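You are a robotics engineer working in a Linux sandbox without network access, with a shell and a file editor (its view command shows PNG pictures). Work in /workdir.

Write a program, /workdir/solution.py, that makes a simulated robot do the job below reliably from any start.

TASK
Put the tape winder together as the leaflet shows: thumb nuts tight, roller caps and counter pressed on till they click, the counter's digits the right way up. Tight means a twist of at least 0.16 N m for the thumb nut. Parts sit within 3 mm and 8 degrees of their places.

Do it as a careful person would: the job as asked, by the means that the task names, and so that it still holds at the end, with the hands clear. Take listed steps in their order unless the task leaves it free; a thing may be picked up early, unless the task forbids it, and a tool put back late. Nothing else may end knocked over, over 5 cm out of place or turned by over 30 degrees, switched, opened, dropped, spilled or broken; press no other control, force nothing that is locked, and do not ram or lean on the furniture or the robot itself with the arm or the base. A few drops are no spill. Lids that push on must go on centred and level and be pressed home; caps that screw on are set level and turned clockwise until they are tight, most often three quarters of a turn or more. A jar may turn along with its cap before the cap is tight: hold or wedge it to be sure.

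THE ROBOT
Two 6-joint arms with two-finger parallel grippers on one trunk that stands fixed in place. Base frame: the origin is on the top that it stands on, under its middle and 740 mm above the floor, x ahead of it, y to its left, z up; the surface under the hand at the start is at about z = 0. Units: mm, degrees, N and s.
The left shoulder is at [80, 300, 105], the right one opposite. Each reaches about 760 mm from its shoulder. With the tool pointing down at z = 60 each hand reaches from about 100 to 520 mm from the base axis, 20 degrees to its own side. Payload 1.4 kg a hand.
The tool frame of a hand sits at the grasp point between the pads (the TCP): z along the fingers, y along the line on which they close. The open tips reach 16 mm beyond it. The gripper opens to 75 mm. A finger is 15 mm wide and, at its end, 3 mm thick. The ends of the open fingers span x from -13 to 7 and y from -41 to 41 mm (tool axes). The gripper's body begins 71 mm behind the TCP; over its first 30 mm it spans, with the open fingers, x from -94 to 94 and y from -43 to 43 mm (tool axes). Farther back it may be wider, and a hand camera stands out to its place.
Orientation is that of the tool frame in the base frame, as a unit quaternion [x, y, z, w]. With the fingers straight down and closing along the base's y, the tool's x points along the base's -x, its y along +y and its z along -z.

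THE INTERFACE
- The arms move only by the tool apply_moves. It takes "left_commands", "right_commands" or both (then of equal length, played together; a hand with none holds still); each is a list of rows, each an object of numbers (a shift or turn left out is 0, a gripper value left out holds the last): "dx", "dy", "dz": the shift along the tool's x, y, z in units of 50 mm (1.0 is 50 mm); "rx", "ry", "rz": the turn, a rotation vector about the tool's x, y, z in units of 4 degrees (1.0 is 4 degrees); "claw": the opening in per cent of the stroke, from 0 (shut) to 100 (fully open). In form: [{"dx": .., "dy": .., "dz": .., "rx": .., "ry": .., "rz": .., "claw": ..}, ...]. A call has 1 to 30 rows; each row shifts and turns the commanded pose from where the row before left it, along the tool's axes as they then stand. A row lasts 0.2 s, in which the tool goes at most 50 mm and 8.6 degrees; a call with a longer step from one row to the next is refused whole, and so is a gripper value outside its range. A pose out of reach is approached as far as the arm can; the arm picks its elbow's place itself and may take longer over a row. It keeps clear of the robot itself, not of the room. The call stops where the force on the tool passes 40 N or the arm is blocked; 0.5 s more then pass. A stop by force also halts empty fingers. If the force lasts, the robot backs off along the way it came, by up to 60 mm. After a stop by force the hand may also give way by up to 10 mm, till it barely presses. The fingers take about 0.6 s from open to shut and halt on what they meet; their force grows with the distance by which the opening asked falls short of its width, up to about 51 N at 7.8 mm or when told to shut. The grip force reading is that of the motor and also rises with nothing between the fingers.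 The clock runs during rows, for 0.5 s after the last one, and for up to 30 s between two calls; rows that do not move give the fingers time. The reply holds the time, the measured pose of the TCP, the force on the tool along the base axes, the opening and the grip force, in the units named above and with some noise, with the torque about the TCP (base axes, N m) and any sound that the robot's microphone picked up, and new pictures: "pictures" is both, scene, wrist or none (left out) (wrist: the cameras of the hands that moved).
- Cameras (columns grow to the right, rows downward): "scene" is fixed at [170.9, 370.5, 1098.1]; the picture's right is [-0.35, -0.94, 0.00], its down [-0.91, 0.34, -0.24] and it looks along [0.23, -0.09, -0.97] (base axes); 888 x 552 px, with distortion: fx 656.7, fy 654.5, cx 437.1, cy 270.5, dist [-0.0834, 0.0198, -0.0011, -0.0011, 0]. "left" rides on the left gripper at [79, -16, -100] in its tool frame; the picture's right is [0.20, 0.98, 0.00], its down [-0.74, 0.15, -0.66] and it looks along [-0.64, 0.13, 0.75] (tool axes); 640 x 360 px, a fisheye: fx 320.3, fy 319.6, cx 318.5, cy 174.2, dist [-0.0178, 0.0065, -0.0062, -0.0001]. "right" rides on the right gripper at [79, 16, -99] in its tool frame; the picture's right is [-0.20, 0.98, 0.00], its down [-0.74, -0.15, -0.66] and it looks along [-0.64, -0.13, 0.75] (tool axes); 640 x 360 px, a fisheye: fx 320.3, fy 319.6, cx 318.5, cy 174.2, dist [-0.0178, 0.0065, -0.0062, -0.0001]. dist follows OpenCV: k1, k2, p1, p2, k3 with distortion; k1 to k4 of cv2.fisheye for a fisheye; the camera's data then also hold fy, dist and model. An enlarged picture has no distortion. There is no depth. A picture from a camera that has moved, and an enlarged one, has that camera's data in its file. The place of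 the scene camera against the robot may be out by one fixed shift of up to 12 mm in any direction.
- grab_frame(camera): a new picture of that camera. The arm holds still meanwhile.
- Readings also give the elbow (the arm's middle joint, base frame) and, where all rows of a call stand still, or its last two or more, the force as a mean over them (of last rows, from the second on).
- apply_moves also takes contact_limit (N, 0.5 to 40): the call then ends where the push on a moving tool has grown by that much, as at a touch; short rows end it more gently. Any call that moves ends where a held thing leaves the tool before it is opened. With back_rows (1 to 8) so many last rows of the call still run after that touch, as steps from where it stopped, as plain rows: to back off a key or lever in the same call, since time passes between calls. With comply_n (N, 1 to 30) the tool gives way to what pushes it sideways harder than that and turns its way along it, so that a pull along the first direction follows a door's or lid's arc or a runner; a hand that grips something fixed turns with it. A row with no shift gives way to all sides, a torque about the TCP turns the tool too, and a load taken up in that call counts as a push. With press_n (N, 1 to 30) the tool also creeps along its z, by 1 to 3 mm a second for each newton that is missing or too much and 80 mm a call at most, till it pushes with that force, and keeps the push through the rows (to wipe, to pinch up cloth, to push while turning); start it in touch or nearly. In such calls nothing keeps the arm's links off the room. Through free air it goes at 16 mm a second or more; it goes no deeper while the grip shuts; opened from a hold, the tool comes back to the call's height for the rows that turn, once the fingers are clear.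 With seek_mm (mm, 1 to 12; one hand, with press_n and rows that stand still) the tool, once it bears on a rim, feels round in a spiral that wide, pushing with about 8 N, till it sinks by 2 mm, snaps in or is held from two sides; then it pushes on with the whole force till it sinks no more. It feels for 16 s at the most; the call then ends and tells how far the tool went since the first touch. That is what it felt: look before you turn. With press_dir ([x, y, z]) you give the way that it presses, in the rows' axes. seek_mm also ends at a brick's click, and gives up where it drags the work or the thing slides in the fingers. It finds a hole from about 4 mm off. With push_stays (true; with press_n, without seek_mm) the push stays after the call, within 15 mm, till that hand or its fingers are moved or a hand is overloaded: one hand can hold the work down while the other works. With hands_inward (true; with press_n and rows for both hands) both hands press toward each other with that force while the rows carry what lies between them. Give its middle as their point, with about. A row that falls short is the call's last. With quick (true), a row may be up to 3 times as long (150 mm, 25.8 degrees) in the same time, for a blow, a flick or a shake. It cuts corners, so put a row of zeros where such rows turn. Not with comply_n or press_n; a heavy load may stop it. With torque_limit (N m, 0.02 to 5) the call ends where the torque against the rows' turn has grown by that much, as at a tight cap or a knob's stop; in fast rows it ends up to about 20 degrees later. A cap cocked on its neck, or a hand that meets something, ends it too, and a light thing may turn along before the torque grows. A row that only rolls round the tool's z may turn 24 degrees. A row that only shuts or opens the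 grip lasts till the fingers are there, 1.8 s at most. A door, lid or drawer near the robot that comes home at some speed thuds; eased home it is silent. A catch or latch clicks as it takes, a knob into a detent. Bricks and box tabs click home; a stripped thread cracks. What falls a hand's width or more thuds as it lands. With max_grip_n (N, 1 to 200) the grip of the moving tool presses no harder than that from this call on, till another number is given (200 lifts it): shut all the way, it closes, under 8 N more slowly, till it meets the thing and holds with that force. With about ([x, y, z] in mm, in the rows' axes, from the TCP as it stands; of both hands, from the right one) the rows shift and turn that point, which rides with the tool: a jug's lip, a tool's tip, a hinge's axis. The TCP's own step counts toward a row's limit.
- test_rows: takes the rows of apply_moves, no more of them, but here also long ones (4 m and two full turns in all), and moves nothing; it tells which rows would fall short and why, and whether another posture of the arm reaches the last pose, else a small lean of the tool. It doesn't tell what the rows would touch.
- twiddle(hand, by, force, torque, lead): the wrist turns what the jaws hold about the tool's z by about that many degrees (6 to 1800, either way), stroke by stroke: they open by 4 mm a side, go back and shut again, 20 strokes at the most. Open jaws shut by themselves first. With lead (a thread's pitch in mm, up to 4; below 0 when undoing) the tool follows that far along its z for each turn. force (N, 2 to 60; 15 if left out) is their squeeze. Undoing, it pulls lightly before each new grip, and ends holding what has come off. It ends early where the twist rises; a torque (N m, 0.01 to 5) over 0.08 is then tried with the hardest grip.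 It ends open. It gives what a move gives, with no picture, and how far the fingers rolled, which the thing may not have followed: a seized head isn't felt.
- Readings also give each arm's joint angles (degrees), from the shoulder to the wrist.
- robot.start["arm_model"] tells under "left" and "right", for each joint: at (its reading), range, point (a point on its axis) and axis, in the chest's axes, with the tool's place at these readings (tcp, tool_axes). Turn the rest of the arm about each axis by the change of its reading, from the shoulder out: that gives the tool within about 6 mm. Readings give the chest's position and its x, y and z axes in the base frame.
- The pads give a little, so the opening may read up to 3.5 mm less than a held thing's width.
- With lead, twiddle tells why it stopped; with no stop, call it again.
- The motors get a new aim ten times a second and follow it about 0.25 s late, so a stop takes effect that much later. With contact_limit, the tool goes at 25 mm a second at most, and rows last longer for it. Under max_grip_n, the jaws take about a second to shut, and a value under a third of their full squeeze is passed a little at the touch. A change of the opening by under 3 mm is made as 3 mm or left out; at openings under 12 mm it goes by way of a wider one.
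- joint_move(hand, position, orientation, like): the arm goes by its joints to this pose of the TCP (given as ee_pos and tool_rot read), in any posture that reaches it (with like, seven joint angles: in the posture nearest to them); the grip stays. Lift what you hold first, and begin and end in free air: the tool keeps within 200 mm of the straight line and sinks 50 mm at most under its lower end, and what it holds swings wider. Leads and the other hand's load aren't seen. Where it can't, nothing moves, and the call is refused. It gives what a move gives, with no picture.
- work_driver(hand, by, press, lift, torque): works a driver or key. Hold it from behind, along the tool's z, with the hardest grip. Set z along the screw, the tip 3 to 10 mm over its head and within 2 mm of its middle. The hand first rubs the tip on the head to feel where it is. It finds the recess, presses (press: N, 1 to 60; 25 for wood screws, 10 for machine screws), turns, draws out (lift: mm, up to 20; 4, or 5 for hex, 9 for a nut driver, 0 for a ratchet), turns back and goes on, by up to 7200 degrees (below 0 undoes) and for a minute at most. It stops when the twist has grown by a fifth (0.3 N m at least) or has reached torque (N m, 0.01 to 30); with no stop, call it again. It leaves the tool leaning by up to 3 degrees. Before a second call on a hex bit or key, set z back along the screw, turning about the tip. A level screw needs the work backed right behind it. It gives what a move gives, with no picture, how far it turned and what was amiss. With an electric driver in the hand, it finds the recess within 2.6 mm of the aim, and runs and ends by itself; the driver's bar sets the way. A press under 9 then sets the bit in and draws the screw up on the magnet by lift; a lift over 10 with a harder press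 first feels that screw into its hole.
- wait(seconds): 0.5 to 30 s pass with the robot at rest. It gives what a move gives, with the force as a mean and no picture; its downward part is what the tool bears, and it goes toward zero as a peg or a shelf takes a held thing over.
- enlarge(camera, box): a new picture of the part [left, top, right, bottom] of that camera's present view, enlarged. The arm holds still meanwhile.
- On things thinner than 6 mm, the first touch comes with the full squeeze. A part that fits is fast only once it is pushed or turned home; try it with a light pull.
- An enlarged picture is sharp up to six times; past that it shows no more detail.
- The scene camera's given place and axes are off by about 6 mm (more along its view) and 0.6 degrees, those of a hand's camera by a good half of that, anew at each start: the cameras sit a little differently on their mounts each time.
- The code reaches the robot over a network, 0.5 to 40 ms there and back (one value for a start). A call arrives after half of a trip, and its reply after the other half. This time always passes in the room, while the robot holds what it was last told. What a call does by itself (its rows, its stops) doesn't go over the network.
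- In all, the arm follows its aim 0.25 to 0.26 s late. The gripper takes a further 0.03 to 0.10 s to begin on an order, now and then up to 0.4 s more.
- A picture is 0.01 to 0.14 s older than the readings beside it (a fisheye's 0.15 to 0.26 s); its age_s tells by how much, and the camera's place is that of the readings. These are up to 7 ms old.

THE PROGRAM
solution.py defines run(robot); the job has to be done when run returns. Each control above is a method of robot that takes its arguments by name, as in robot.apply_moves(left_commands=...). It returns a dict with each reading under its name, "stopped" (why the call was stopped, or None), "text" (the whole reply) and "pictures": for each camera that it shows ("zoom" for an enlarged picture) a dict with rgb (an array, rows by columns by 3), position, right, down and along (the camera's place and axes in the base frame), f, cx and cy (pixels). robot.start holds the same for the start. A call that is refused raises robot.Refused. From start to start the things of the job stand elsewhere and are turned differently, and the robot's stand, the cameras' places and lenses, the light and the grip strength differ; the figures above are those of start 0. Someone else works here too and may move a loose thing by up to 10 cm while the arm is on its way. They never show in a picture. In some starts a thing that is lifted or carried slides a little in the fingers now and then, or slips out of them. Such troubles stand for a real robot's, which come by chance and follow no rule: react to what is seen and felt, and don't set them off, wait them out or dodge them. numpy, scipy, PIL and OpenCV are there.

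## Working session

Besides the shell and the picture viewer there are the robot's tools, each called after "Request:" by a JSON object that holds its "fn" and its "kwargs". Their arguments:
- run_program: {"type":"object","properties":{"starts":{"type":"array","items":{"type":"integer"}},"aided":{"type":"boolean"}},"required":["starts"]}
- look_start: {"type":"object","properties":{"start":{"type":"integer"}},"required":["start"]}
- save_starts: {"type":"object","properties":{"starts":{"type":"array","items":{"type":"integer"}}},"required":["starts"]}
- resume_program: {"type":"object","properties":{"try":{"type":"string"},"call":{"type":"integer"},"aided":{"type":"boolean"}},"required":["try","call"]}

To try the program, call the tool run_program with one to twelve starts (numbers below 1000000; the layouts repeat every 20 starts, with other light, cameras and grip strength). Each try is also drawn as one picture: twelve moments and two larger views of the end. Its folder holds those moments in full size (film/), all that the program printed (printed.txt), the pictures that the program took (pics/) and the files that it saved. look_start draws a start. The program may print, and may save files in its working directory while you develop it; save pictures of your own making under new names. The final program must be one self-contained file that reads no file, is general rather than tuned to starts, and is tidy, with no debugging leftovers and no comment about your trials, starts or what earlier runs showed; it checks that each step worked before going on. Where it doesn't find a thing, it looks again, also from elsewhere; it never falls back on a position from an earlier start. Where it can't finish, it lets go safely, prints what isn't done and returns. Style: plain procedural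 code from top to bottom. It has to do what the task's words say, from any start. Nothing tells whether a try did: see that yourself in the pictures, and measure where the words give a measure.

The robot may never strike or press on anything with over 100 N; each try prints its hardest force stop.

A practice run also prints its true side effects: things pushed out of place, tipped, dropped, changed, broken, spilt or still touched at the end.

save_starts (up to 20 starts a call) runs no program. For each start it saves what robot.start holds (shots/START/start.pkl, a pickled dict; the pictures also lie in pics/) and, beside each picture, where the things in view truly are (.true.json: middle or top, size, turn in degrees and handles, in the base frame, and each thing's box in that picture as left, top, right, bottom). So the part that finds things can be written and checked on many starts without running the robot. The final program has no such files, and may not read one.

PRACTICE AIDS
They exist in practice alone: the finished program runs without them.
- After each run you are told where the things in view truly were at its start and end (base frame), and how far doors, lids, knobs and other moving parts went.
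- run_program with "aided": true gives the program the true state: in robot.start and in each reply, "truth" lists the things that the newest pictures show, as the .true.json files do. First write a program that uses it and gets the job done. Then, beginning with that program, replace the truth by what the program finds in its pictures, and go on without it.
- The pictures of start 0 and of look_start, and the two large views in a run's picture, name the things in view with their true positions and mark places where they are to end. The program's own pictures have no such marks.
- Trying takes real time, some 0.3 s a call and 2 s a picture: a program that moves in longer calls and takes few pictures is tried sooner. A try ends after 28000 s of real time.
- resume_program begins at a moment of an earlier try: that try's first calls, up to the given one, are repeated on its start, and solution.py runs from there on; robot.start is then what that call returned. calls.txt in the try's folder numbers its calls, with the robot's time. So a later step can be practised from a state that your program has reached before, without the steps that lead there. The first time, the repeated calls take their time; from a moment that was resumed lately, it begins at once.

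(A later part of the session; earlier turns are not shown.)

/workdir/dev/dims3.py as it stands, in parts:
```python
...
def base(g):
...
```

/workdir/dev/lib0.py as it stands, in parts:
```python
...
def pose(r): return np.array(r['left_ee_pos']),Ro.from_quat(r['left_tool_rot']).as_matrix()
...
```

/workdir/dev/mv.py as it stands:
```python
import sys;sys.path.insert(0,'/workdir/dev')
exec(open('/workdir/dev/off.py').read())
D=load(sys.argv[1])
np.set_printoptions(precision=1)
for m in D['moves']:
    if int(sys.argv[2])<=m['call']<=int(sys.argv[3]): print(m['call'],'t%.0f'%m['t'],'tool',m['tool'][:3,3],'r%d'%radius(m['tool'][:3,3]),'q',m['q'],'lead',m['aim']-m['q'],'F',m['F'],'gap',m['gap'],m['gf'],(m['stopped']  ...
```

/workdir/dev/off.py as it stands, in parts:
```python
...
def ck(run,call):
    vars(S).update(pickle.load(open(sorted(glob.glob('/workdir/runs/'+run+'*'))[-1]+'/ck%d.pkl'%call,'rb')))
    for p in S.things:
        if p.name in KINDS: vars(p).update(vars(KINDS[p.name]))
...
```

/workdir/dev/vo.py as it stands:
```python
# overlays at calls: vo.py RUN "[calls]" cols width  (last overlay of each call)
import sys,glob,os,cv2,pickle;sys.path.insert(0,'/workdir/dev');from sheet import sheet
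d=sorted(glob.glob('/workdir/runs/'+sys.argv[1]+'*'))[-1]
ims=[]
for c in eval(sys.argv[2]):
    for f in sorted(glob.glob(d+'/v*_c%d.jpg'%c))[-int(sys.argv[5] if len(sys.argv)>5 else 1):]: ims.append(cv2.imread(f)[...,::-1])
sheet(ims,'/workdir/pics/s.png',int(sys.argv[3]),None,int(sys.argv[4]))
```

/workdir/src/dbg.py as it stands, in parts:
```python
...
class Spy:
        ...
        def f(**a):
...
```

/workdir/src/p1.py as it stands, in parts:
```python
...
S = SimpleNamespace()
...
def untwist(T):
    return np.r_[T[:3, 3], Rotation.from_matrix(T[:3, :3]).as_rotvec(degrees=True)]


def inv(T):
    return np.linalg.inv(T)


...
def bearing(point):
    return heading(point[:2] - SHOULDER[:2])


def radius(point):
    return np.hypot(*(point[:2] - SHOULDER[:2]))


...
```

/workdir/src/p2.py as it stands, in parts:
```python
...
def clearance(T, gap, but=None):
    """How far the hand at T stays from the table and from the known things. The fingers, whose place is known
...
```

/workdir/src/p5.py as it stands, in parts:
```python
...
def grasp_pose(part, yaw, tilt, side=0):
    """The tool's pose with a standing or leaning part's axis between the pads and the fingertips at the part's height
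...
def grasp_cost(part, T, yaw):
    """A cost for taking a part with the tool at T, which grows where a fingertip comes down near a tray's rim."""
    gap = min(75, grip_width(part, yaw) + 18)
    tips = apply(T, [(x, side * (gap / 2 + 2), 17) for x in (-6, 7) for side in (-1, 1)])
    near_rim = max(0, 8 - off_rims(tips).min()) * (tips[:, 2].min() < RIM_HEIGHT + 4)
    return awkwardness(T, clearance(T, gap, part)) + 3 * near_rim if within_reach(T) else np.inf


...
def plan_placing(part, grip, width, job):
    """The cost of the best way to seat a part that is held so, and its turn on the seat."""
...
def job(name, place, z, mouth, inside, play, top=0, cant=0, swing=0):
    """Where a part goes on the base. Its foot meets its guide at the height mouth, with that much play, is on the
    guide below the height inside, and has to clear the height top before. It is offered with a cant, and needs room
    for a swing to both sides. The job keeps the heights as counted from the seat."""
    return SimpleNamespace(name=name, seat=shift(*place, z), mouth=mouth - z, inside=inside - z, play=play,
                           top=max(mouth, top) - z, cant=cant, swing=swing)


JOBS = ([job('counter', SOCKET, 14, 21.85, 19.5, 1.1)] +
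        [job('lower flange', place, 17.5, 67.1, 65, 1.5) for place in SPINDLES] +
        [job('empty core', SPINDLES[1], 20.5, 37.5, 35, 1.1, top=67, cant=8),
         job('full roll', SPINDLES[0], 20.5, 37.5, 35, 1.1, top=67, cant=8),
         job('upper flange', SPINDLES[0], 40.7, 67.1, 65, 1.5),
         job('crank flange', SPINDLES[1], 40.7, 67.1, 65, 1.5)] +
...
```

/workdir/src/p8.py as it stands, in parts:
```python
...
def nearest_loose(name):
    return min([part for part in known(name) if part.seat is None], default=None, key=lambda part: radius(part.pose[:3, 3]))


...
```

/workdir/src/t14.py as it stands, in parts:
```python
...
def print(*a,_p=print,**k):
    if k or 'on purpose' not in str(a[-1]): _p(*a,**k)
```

View /workdir/pics/s.png

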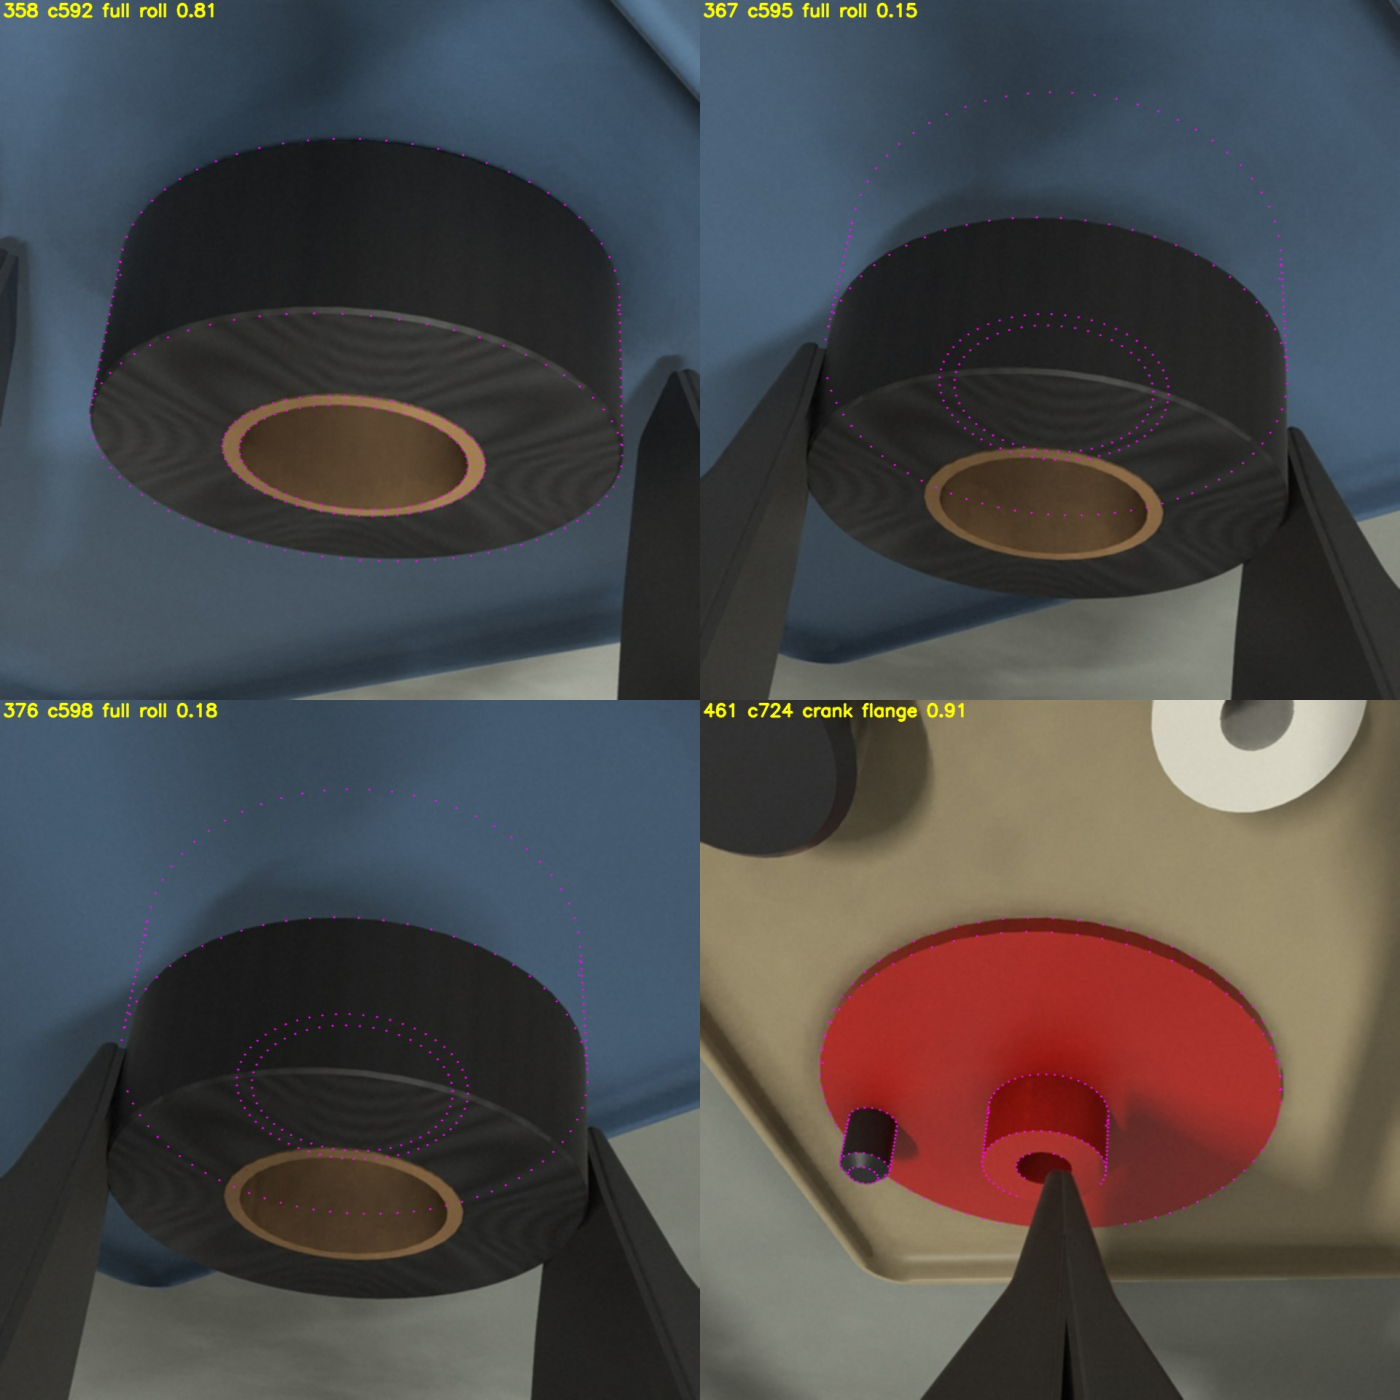

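```bash
cd /workdir; python3 dev/vo.py 038_start1 "[595]" 3 500 9; python3 dev/mv.py 038_start1 588 597; cat > dev/q1.py <<'E'
exec(open('/workdir/dev/off.py').read())
ck('038_start1',717)
print(untwist(S.base.pose))
part=nearest_loose('crank flange');job=JOBS[6]
print(untwist(part.pose),bearing(part.pose[:3,3]),radius(part.pose[:3,3]))
seat=S.base.pose@job.seat;print(seat[:3,3],bearing(seat[:3,3]),radius(seat[:3,3]))
for t in S.things: print(t.name,t.pose[:3,3])
for yaw in bearing(part.pose[:3,3])+np.arange(-70,71,10):
    row=[]
    for tilt in (10,16,22,28,34):
        T=grasp_pose(part,yaw,tilt);grip=inv(T)@part.pose
        P=seat@inv(grip)
        row.append('%5.1f/%5.1f(c%4.0f)'%(grasp_cost(part,T,yaw),plan_placing(part,grip,24,job)[0],clearance(T,42,part)))
    print('%5.0f'%yaw,*row)
E
python3 dev/q1.py
```

```text
588 t932 tool [566.9 504.5  60.5] r546 q [-23.7  60.6  28.1  70.   75.4 -32.2] lead [ 0.   0.3  0.8 -0.5  0.3  0.1] F [-3.1, -2.0, -1.5] gap 75.0 0.1 
589 t933 tool [566.9 504.5  60.5] r546 q [-23.7  60.6  28.1  70.   75.4 -32.2] lead [ 0.   0.3  0.8 -0.5  0.3  0.1] F [-3.2, -1.4, -0.9] gap 75.0 0.1 
591 t936 tool [565.5 505.1  23. ] r545 q [-23.8  57.7  42.2  59.4  75.6 -32.1] lead [-0.1 -1.1  0.1 -0.2 -0.  -0.1] F [5.5, 2.6, 1.4] gap 75.0 0.0 
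593 t938 tool [566.5 505.9  30.3] r546 q [-23.8  57.5  40.9  60.3  75.6 -32.1] lead [-0.  -1.   1.3 -1.1  0.  -0.1] F [2.3, 1.3, 0.0] gap 57.0 15.9 
594 t940 tool [565.6 505.6  56.1] r545 q [-23.8  59.7  30.7  68.4  75.6 -32.1] lead [ 0.   0.8 -0.6  0.3 -0.   0. ] F [-5.4, -2.4, -0.7] gap 57.0 15.6 
596 t942 tool [565.6 505.6  56.1] r545 q [-23.8  59.7  30.7  68.4  75.6 -32.1] lead [ 0.   0.8 -0.6  0.3 -0.   0. ] F [-4.5, -1.6, -1.5] gap 57.0 15.8 
597 t943 tool [557.1 501.6  84.7] r536 q [-23.8  56.7  29.9  71.7  75.6 -32.1] lead [-0.1  1.2 -0.9  0.9 -0.  -0. ] F [-2.4, -1.2, 0.0] gap 57.0 16.2 
[ 372.22  312.05   -0.45   -0.1     0.04 -135.36]
[ 223.35  -41.6     5.7    -0.17   -0.17 -135.72] -64.44281477710418 378.6475345029975
[325.13 237.39  40.33] -13.286210970859399 272.4244981956442
winder base [372.22 312.05  -0.45]
crank flange [223.35 -41.6    5.7 ]
guide roller [187.19  44.43   4.95]
guide roller [225.23  83.05   4.25]
guide roller [263.15 121.83   3.73]
thumb nut [146.36   2.84   5.56]
roller cap [142.92  87.53   3.64]
thumb nut [101.97  46.35   5.34]
roller cap [218.68 165.32   3.33]
roller cap [180.89 126.46   3.43]
counter [394.02 289.99  13.52]
lower flange [447.49 358.24  16.94]
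lower flange [325.1  237.39  17.13]
empty core [326.87 237.51  38.13]
full roll [447.5  358.24  19.94]
upper flange [447.3  358.29  39.76]
 -134  12.0/  inf(c  50)  12.1/  inf(c  45)  12.1/  inf(c  41)  12.1/  inf(c  34)  12.1/  inf(c  32)
 -124   9.7/  inf(c  46)   9.7/  inf(c  39)   9.8/  inf(c  31)   9.8/  inf(c  25)   9.8/  inf(c  20)
 -114   7.6/  inf(c  46)   7.6/  inf(c  39)   7.6/  inf(c  31)   7.6/  inf(c  23)  12.0/  inf(c  13)
 -104   5.7/  inf(c  50)   5.7/  inf(c  41)   5.7/  inf(c  31)   5.7/  inf(c  23)  10.0/  inf(c  13)
  -94   3.9/  inf(c  52)   4.0/  inf(c  43)   4.0/  inf(c  33)   4.0/  inf(c  23)   8.1/  inf(c  13)
  -84   2.4/  inf(c  50)   2.4/  inf(c  42)   2.4/  inf(c  32)   2.4/  inf(c  23)   6.6/  inf(c  13)
  -74   1.1/  inf(c  47)   1.1/  inf(c  40)   1.1/  inf(c  31)   1.1/  inf(c  23)   1.8/  inf(c  16)
  -64   0.0/  inf(c  46)   0.0/  inf(c  39)   0.0/  inf(c  36)   0.0/  inf(c  28)   0.0/  inf(c  19)
  -54   1.1/  inf(c  49)   1.1/  inf(c  44)   1.1/  inf(c  40)   1.1/  inf(c  30)   1.1/  inf(c  20)
  -44   2.4/  inf(c  53)   2.4/  inf(c  48)   2.4/  inf(c  42)   2.4/  inf(c  34)   2.4/  inf(c  21)
  -34   3.9/  inf(c  51)   4.0/  inf(c  45)   4.0/  inf(c  40)   4.0/  inf(c  35)   4.0/  inf(c  21)
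  -24   5.7/  inf(c  51)   5.7/  inf(c  46)   5.7/  inf(c  41)   5.7/  inf(c  34)   5.7/  inf(c  21)
  -14   7.6/  inf(c  53)   7.6/  inf(c  48)   7.6/  inf(c  43)   7.6/  inf(c  34)   7.7/  inf(c  30)
   -4   9.7/  inf(c  58)   9.7/  inf(c  53)   9.7/  inf(c  48)   9.8/  inf(c  42)   9.8/  inf(c  33)
    6  12.0/  inf(c  63)  12.0/  inf(c  57)  12.1/  inf(c  52)  12.1/  inf(c  46)  12.1/  inf(c  33)
```

View /workdir/pics/s.png

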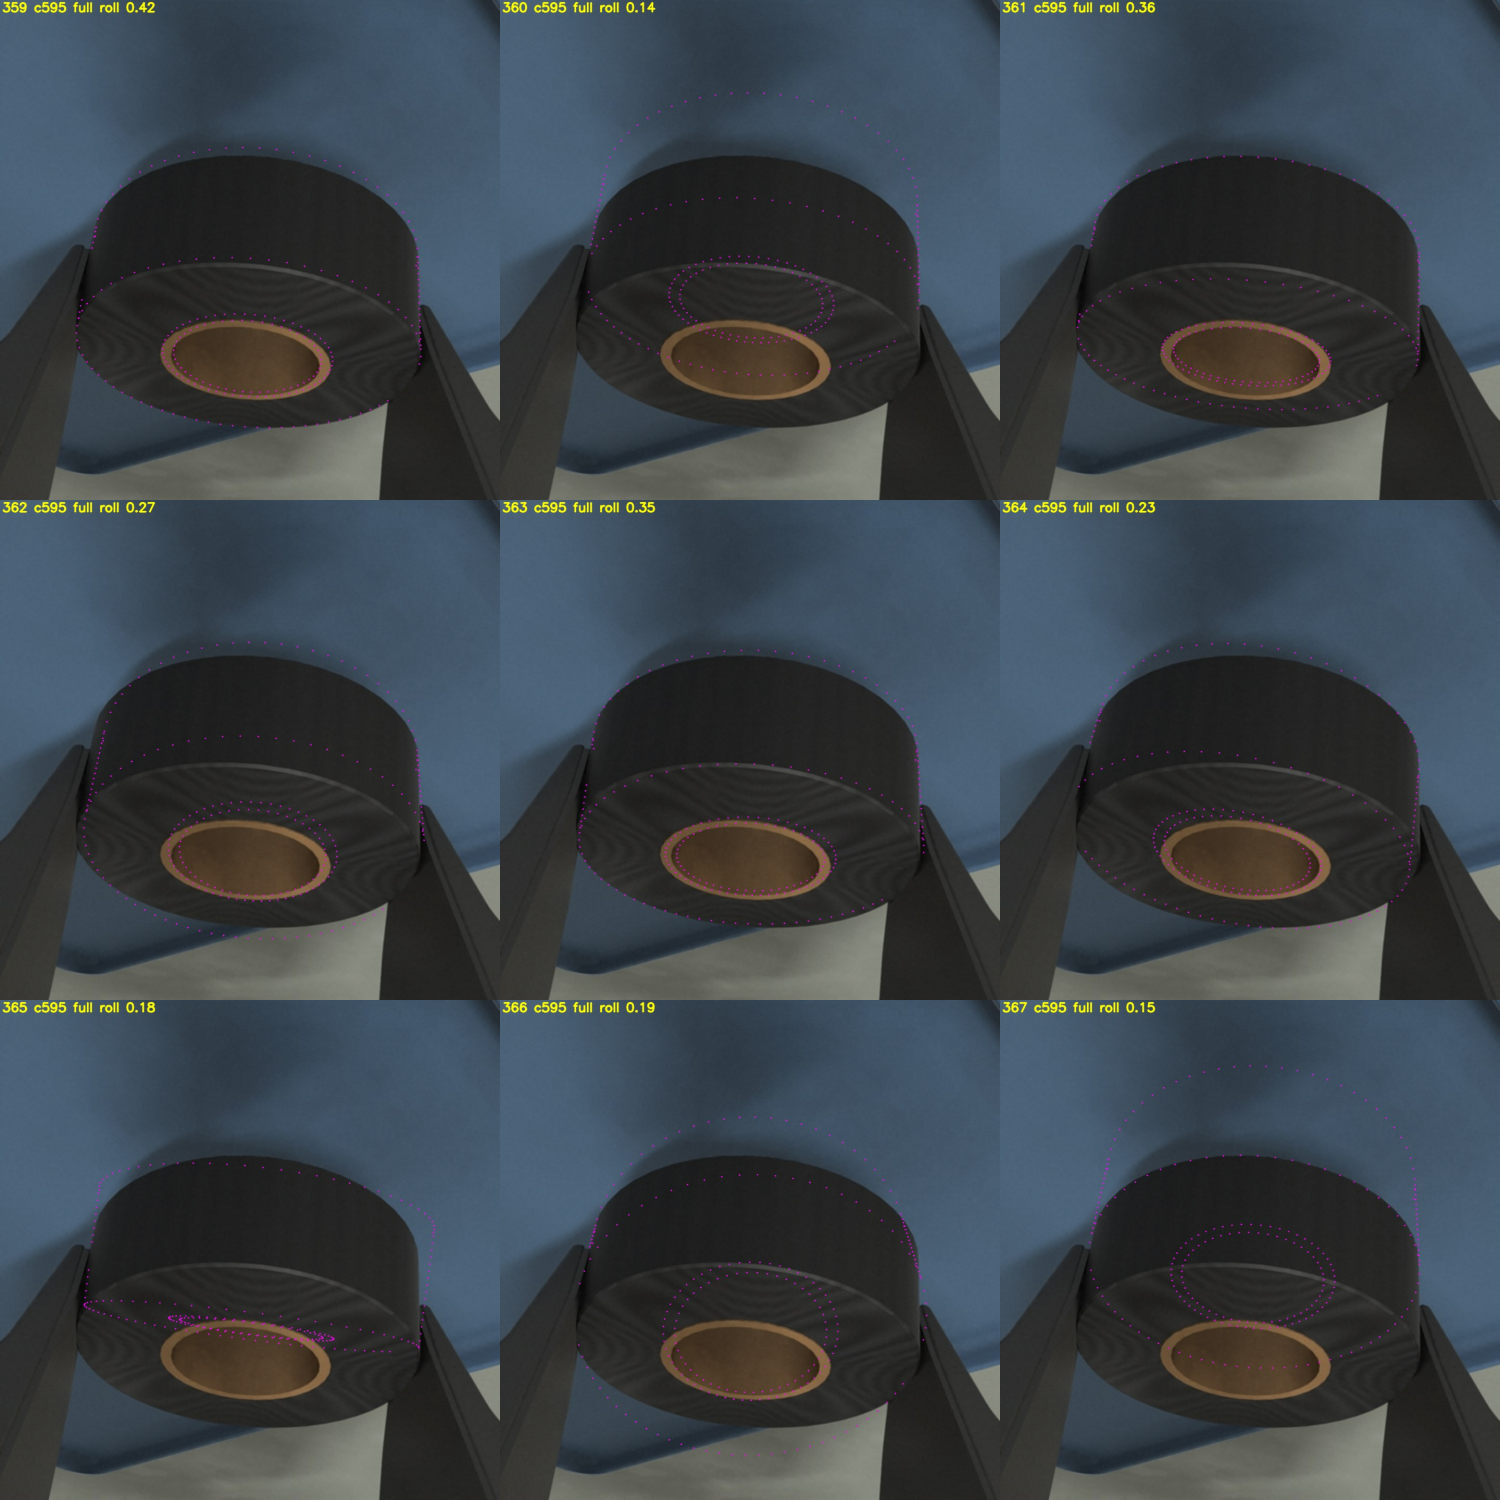

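```bash
cd /workdir; grep -n "=====" runs/038_start3/log.txt | sed -n 8,11p; a=$(grep "=====" runs/038_start3/log.txt | sed -n 8p | sed 's/\[\([0-9]*\)\].*/\1/'); b=$(grep "=====" runs/038_start3/log.txt | sed -n 10p | sed 's/\[\([0-9]*\)\].*/\1/'); ./LL 038_start3 $a $b 150 | grep -v "line up\|held?\|\] base \|down \[ " | head -80
```

```text
534:[559] ===== thumb nut None
1404:[959] ===== thumb nut None
1422:[973] ===== guide roller None
1466:[1021] ===== guide roller None
[559] on seat crank flange [ 0.34 0.17 -0.33 0.01 0.26 0.89] 0.81 0.77
[559] ===== thumb nut None
[559] plan thumb nut ((-64.82), 16, 0) 0.52
[563] loose thumb nut [180.41 45.62 4.6 ] moved [0.67 0.34 1.07] lean 0.09 0.69 0.27
[565] loose thumb nut [180.62 45.6 4.85] moved [ 0.2 -0.02 0.25] lean 0.11 0.75 0.3
[568] grasp miss [-0.52 -0.99 0.4 0.12 -0.81 0.19]
[569] gap 28.8 30 16.7
[571] held thumb nut [ 0.36 0.16 0.03 0.37 -0.16 -0. ] 0.8
[571] DROP thumb nut [230.1 57.25 51.47]
[574] TROUBLE dropped on purpose
[584] righting thumb nut ((105.33), (-54.67), 40, 0)
[588] loose thumb nut [226.22 64.84 22.8 ] moved [-0.77 0.51 2.01] lean 178.74 0.6 0.53
[590] loose thumb nut [227.95 63.74 22.13] moved [ 1.73 -1.1 -0.68] lean 179.31 0.62 0.82
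[591] grasp miss [ 0.04 1.58 -0.9 -0.15 -0.18 -0.05]
[592] gap 29.4 30 16.1
[594] held thumb nut [-0.24 0.07 -0.3 -0.21 0.32 -0. ] 0.65
[594] set down [285.37 399.19 24.57] 105.29
[608] plan thumb nut ((-61.18), 16, 0) 0.15
[612] loose thumb nut [224.22 1.79 4.39] moved [0. 0.34 1.27] lean 0.05 0.69 0.27
[614] loose thumb nut [225.22 2.63 4.64] moved [0.99 0.84 0.24] lean 0.11 0.77 0.33
[615] grasp miss [-1.09 0.32 0.93 0.16 -0.39 0.07]
[616] gap 28.5 30 16.7
[618] held thumb nut [ 0.66 0.07 -0.53 -0.08 -0.06 -0. ] 0.82
[619] >> apply_moves {} | stopped in row 9 (left hand): the held thing left the tool; the commanded pose is now the measured one
[619] TROUBLE stopped in row 9 (left hand): the held thing left the tool; the commanded pose is now the measured one
[641] righting thumb nut ((108.62), (3.66), 40, 0)
[645] loose thumb nut [245.34 23.35 22.51] moved [ 1.57 -0.72 -0.14] lean 179.63 0.68 0.64
[647] loose thumb nut [243.64 22.47 22.82] moved [-1.7 -0.88 0.31] lean 179.39 0.64 0.8
[648] grasp miss [ 1.27 0.95 0.18 -0.11 -0.02 -0.19]
[649] gap 29.1 30 16.5
[651] held thumb nut [-1.25 -0.08 0.43 -0.18 -0.1 -0. ] 0.64
[651] set down [285.17 398.24 27.53] 109.19
[665] righting thumb nut ((109.04), (62.45), 40, 0)
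[669] loose thumb nut [280.78 368.45 18.58] moved [ 1.46 -0.53 1.21] lean 179.05 0.7 1.01
[671] loose thumb nut [281.09 368.16 18.83] moved [ 0.31 -0.28 0.25] lean 179.57 0.61 1.27
[673] grasp miss [-0.23 -0.04 -1.1 0.35 -0.31 -0.88]
[674] gap 28.8 30 16.1
[676] held thumb nut [-0.81 -0.36 -0.14 -1.66 -0.01 -0. ] 0.64
[676] set down [285.03 399. 25.46] 105.49
[690] righting thumb nut ((109.01), (61.99), 40, 0)
[694] loose thumb nut [271.42 364.62 18.55] moved [1.6 0.48 1. ] lean 179.46 0.72 0.96
[696] loose thumb nut [271.31 364.28 18.94] moved [-0.1 -0.34 0.39] lean 179.58 0.63 1.3
[697] grasp miss [-0.16 -0.69 0.44 0.59 -0.33 -0.44]
[698] gap 29.1 30 16.2
[700] held thumb nut [-1.11 -0.02 0.02 -0.11 -0.16 -0. ] 0.67
[700] set down [285.31 398.53 26.84] 109.96
[714] righting thumb nut ((108.31), (52.46), 40, 0)
[718] loose thumb nut [309.57 403.8 18.41] moved [-0.61 0.32 0.23] lean 179.07 0.66 1.08
[720] loose thumb nut [309.83 403.65 19.09] moved [ 0.26 -0.14 0.68] lean 178.7 0.57 1.3
[724] grasp miss [ 2.38 -0.19 -0.07 1.39 0.77 -1.42]
[725] gap 28.8 30 15.8
[727] held thumb nut [-0.28 0.27 0.2 1.05 0.32 -0. ] 0.61
[727] set down [286.3 401.25 22.69] 104.33
[741] righting thumb nut ((108.62), (68.13), 40, 0)
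[745] loose thumb nut [281.87 394.76 18.47] moved [ 1.11 0.46 -0.28] lean 179.71 0.64 0.79
[747] loose thumb nut [281.75 394.27 19.26] moved [-0.12 -0.5 0.79] lean 179.89 0.46 1.1
[754] TROUBLE the thumb nut was not where it had been
[756] righting thumb nut ((108.76), (59.78), -35, 0)
[760] loose thumb nut [272.52 355.31 17.28] moved [ 0.46 -0.67 -0.72] lean 176.86 0.75 0.31
[762] loose thumb nut [272.7 355.46 16.92] moved [ 0.18 0.15 -0.36] lean 175.96 0.59 0.42
[766] grasp miss [-4.54 -0.57 0.54 0.39 -1.17 0.26]
[767] gap 29.4 30 16.2
[769] held thumb nut [ 0.73 0.46 -2.28 2.09 -4.56 0.28] 0.81
[769] set down [325.17 444.08 19.95] 101.61
[782] righting thumb nut ((34.30), (26.84), -15, 0)
[786] loose thumb nut [316.8 447.67 15.45] moved [-1.1 -0.89 0.54] lean 90.49 0.62 0.49
[788] loose thumb nut [316.64 448.42 15.64] moved [-0.17 0.75 0.19] lean 90.4 0.61 0.57
[791] grasp miss [ 1.43 1.15 -0.83 0.04 0.22 -0.2 ]
[792] gap 28.5 30 17.7
[794] held thumb nut [ 0.38 0.21 0.05 0.51 0.17 -0. ] 0.67
[794] set down [327.15 445.22 21.53] 34.67
[831] righting thumb nut ((108.95), (66.85), 40, 0)
[835] loose thumb nut [287.77 391.56 18.63] moved [1.74 0.89 0.11] lean 179.41 0.73 0.99
[837] loose thumb nut [287.77 391.62 19.07] moved [0. 0.06 0.44] lean 179.7 0.63 1.22
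[838] grasp miss [-0.03 -0.33 -1.14 0.61 -0.42 -0.37]
[839] gap 29.1 30 17.3
[841] held thumb nut [ 0.14 0.01 0.19 -0.05 -0.11 0. ] 0.69
[841] set down [285.52 399.55 23.95] 105.69
[855] plan thumb nut ((28.10), 16, 0) 0.22
[859] loose thumb nut [319.68 439.24 1.22] moved [-0.12 0.46 1.18] lean 0.1 0.69 0.34
```

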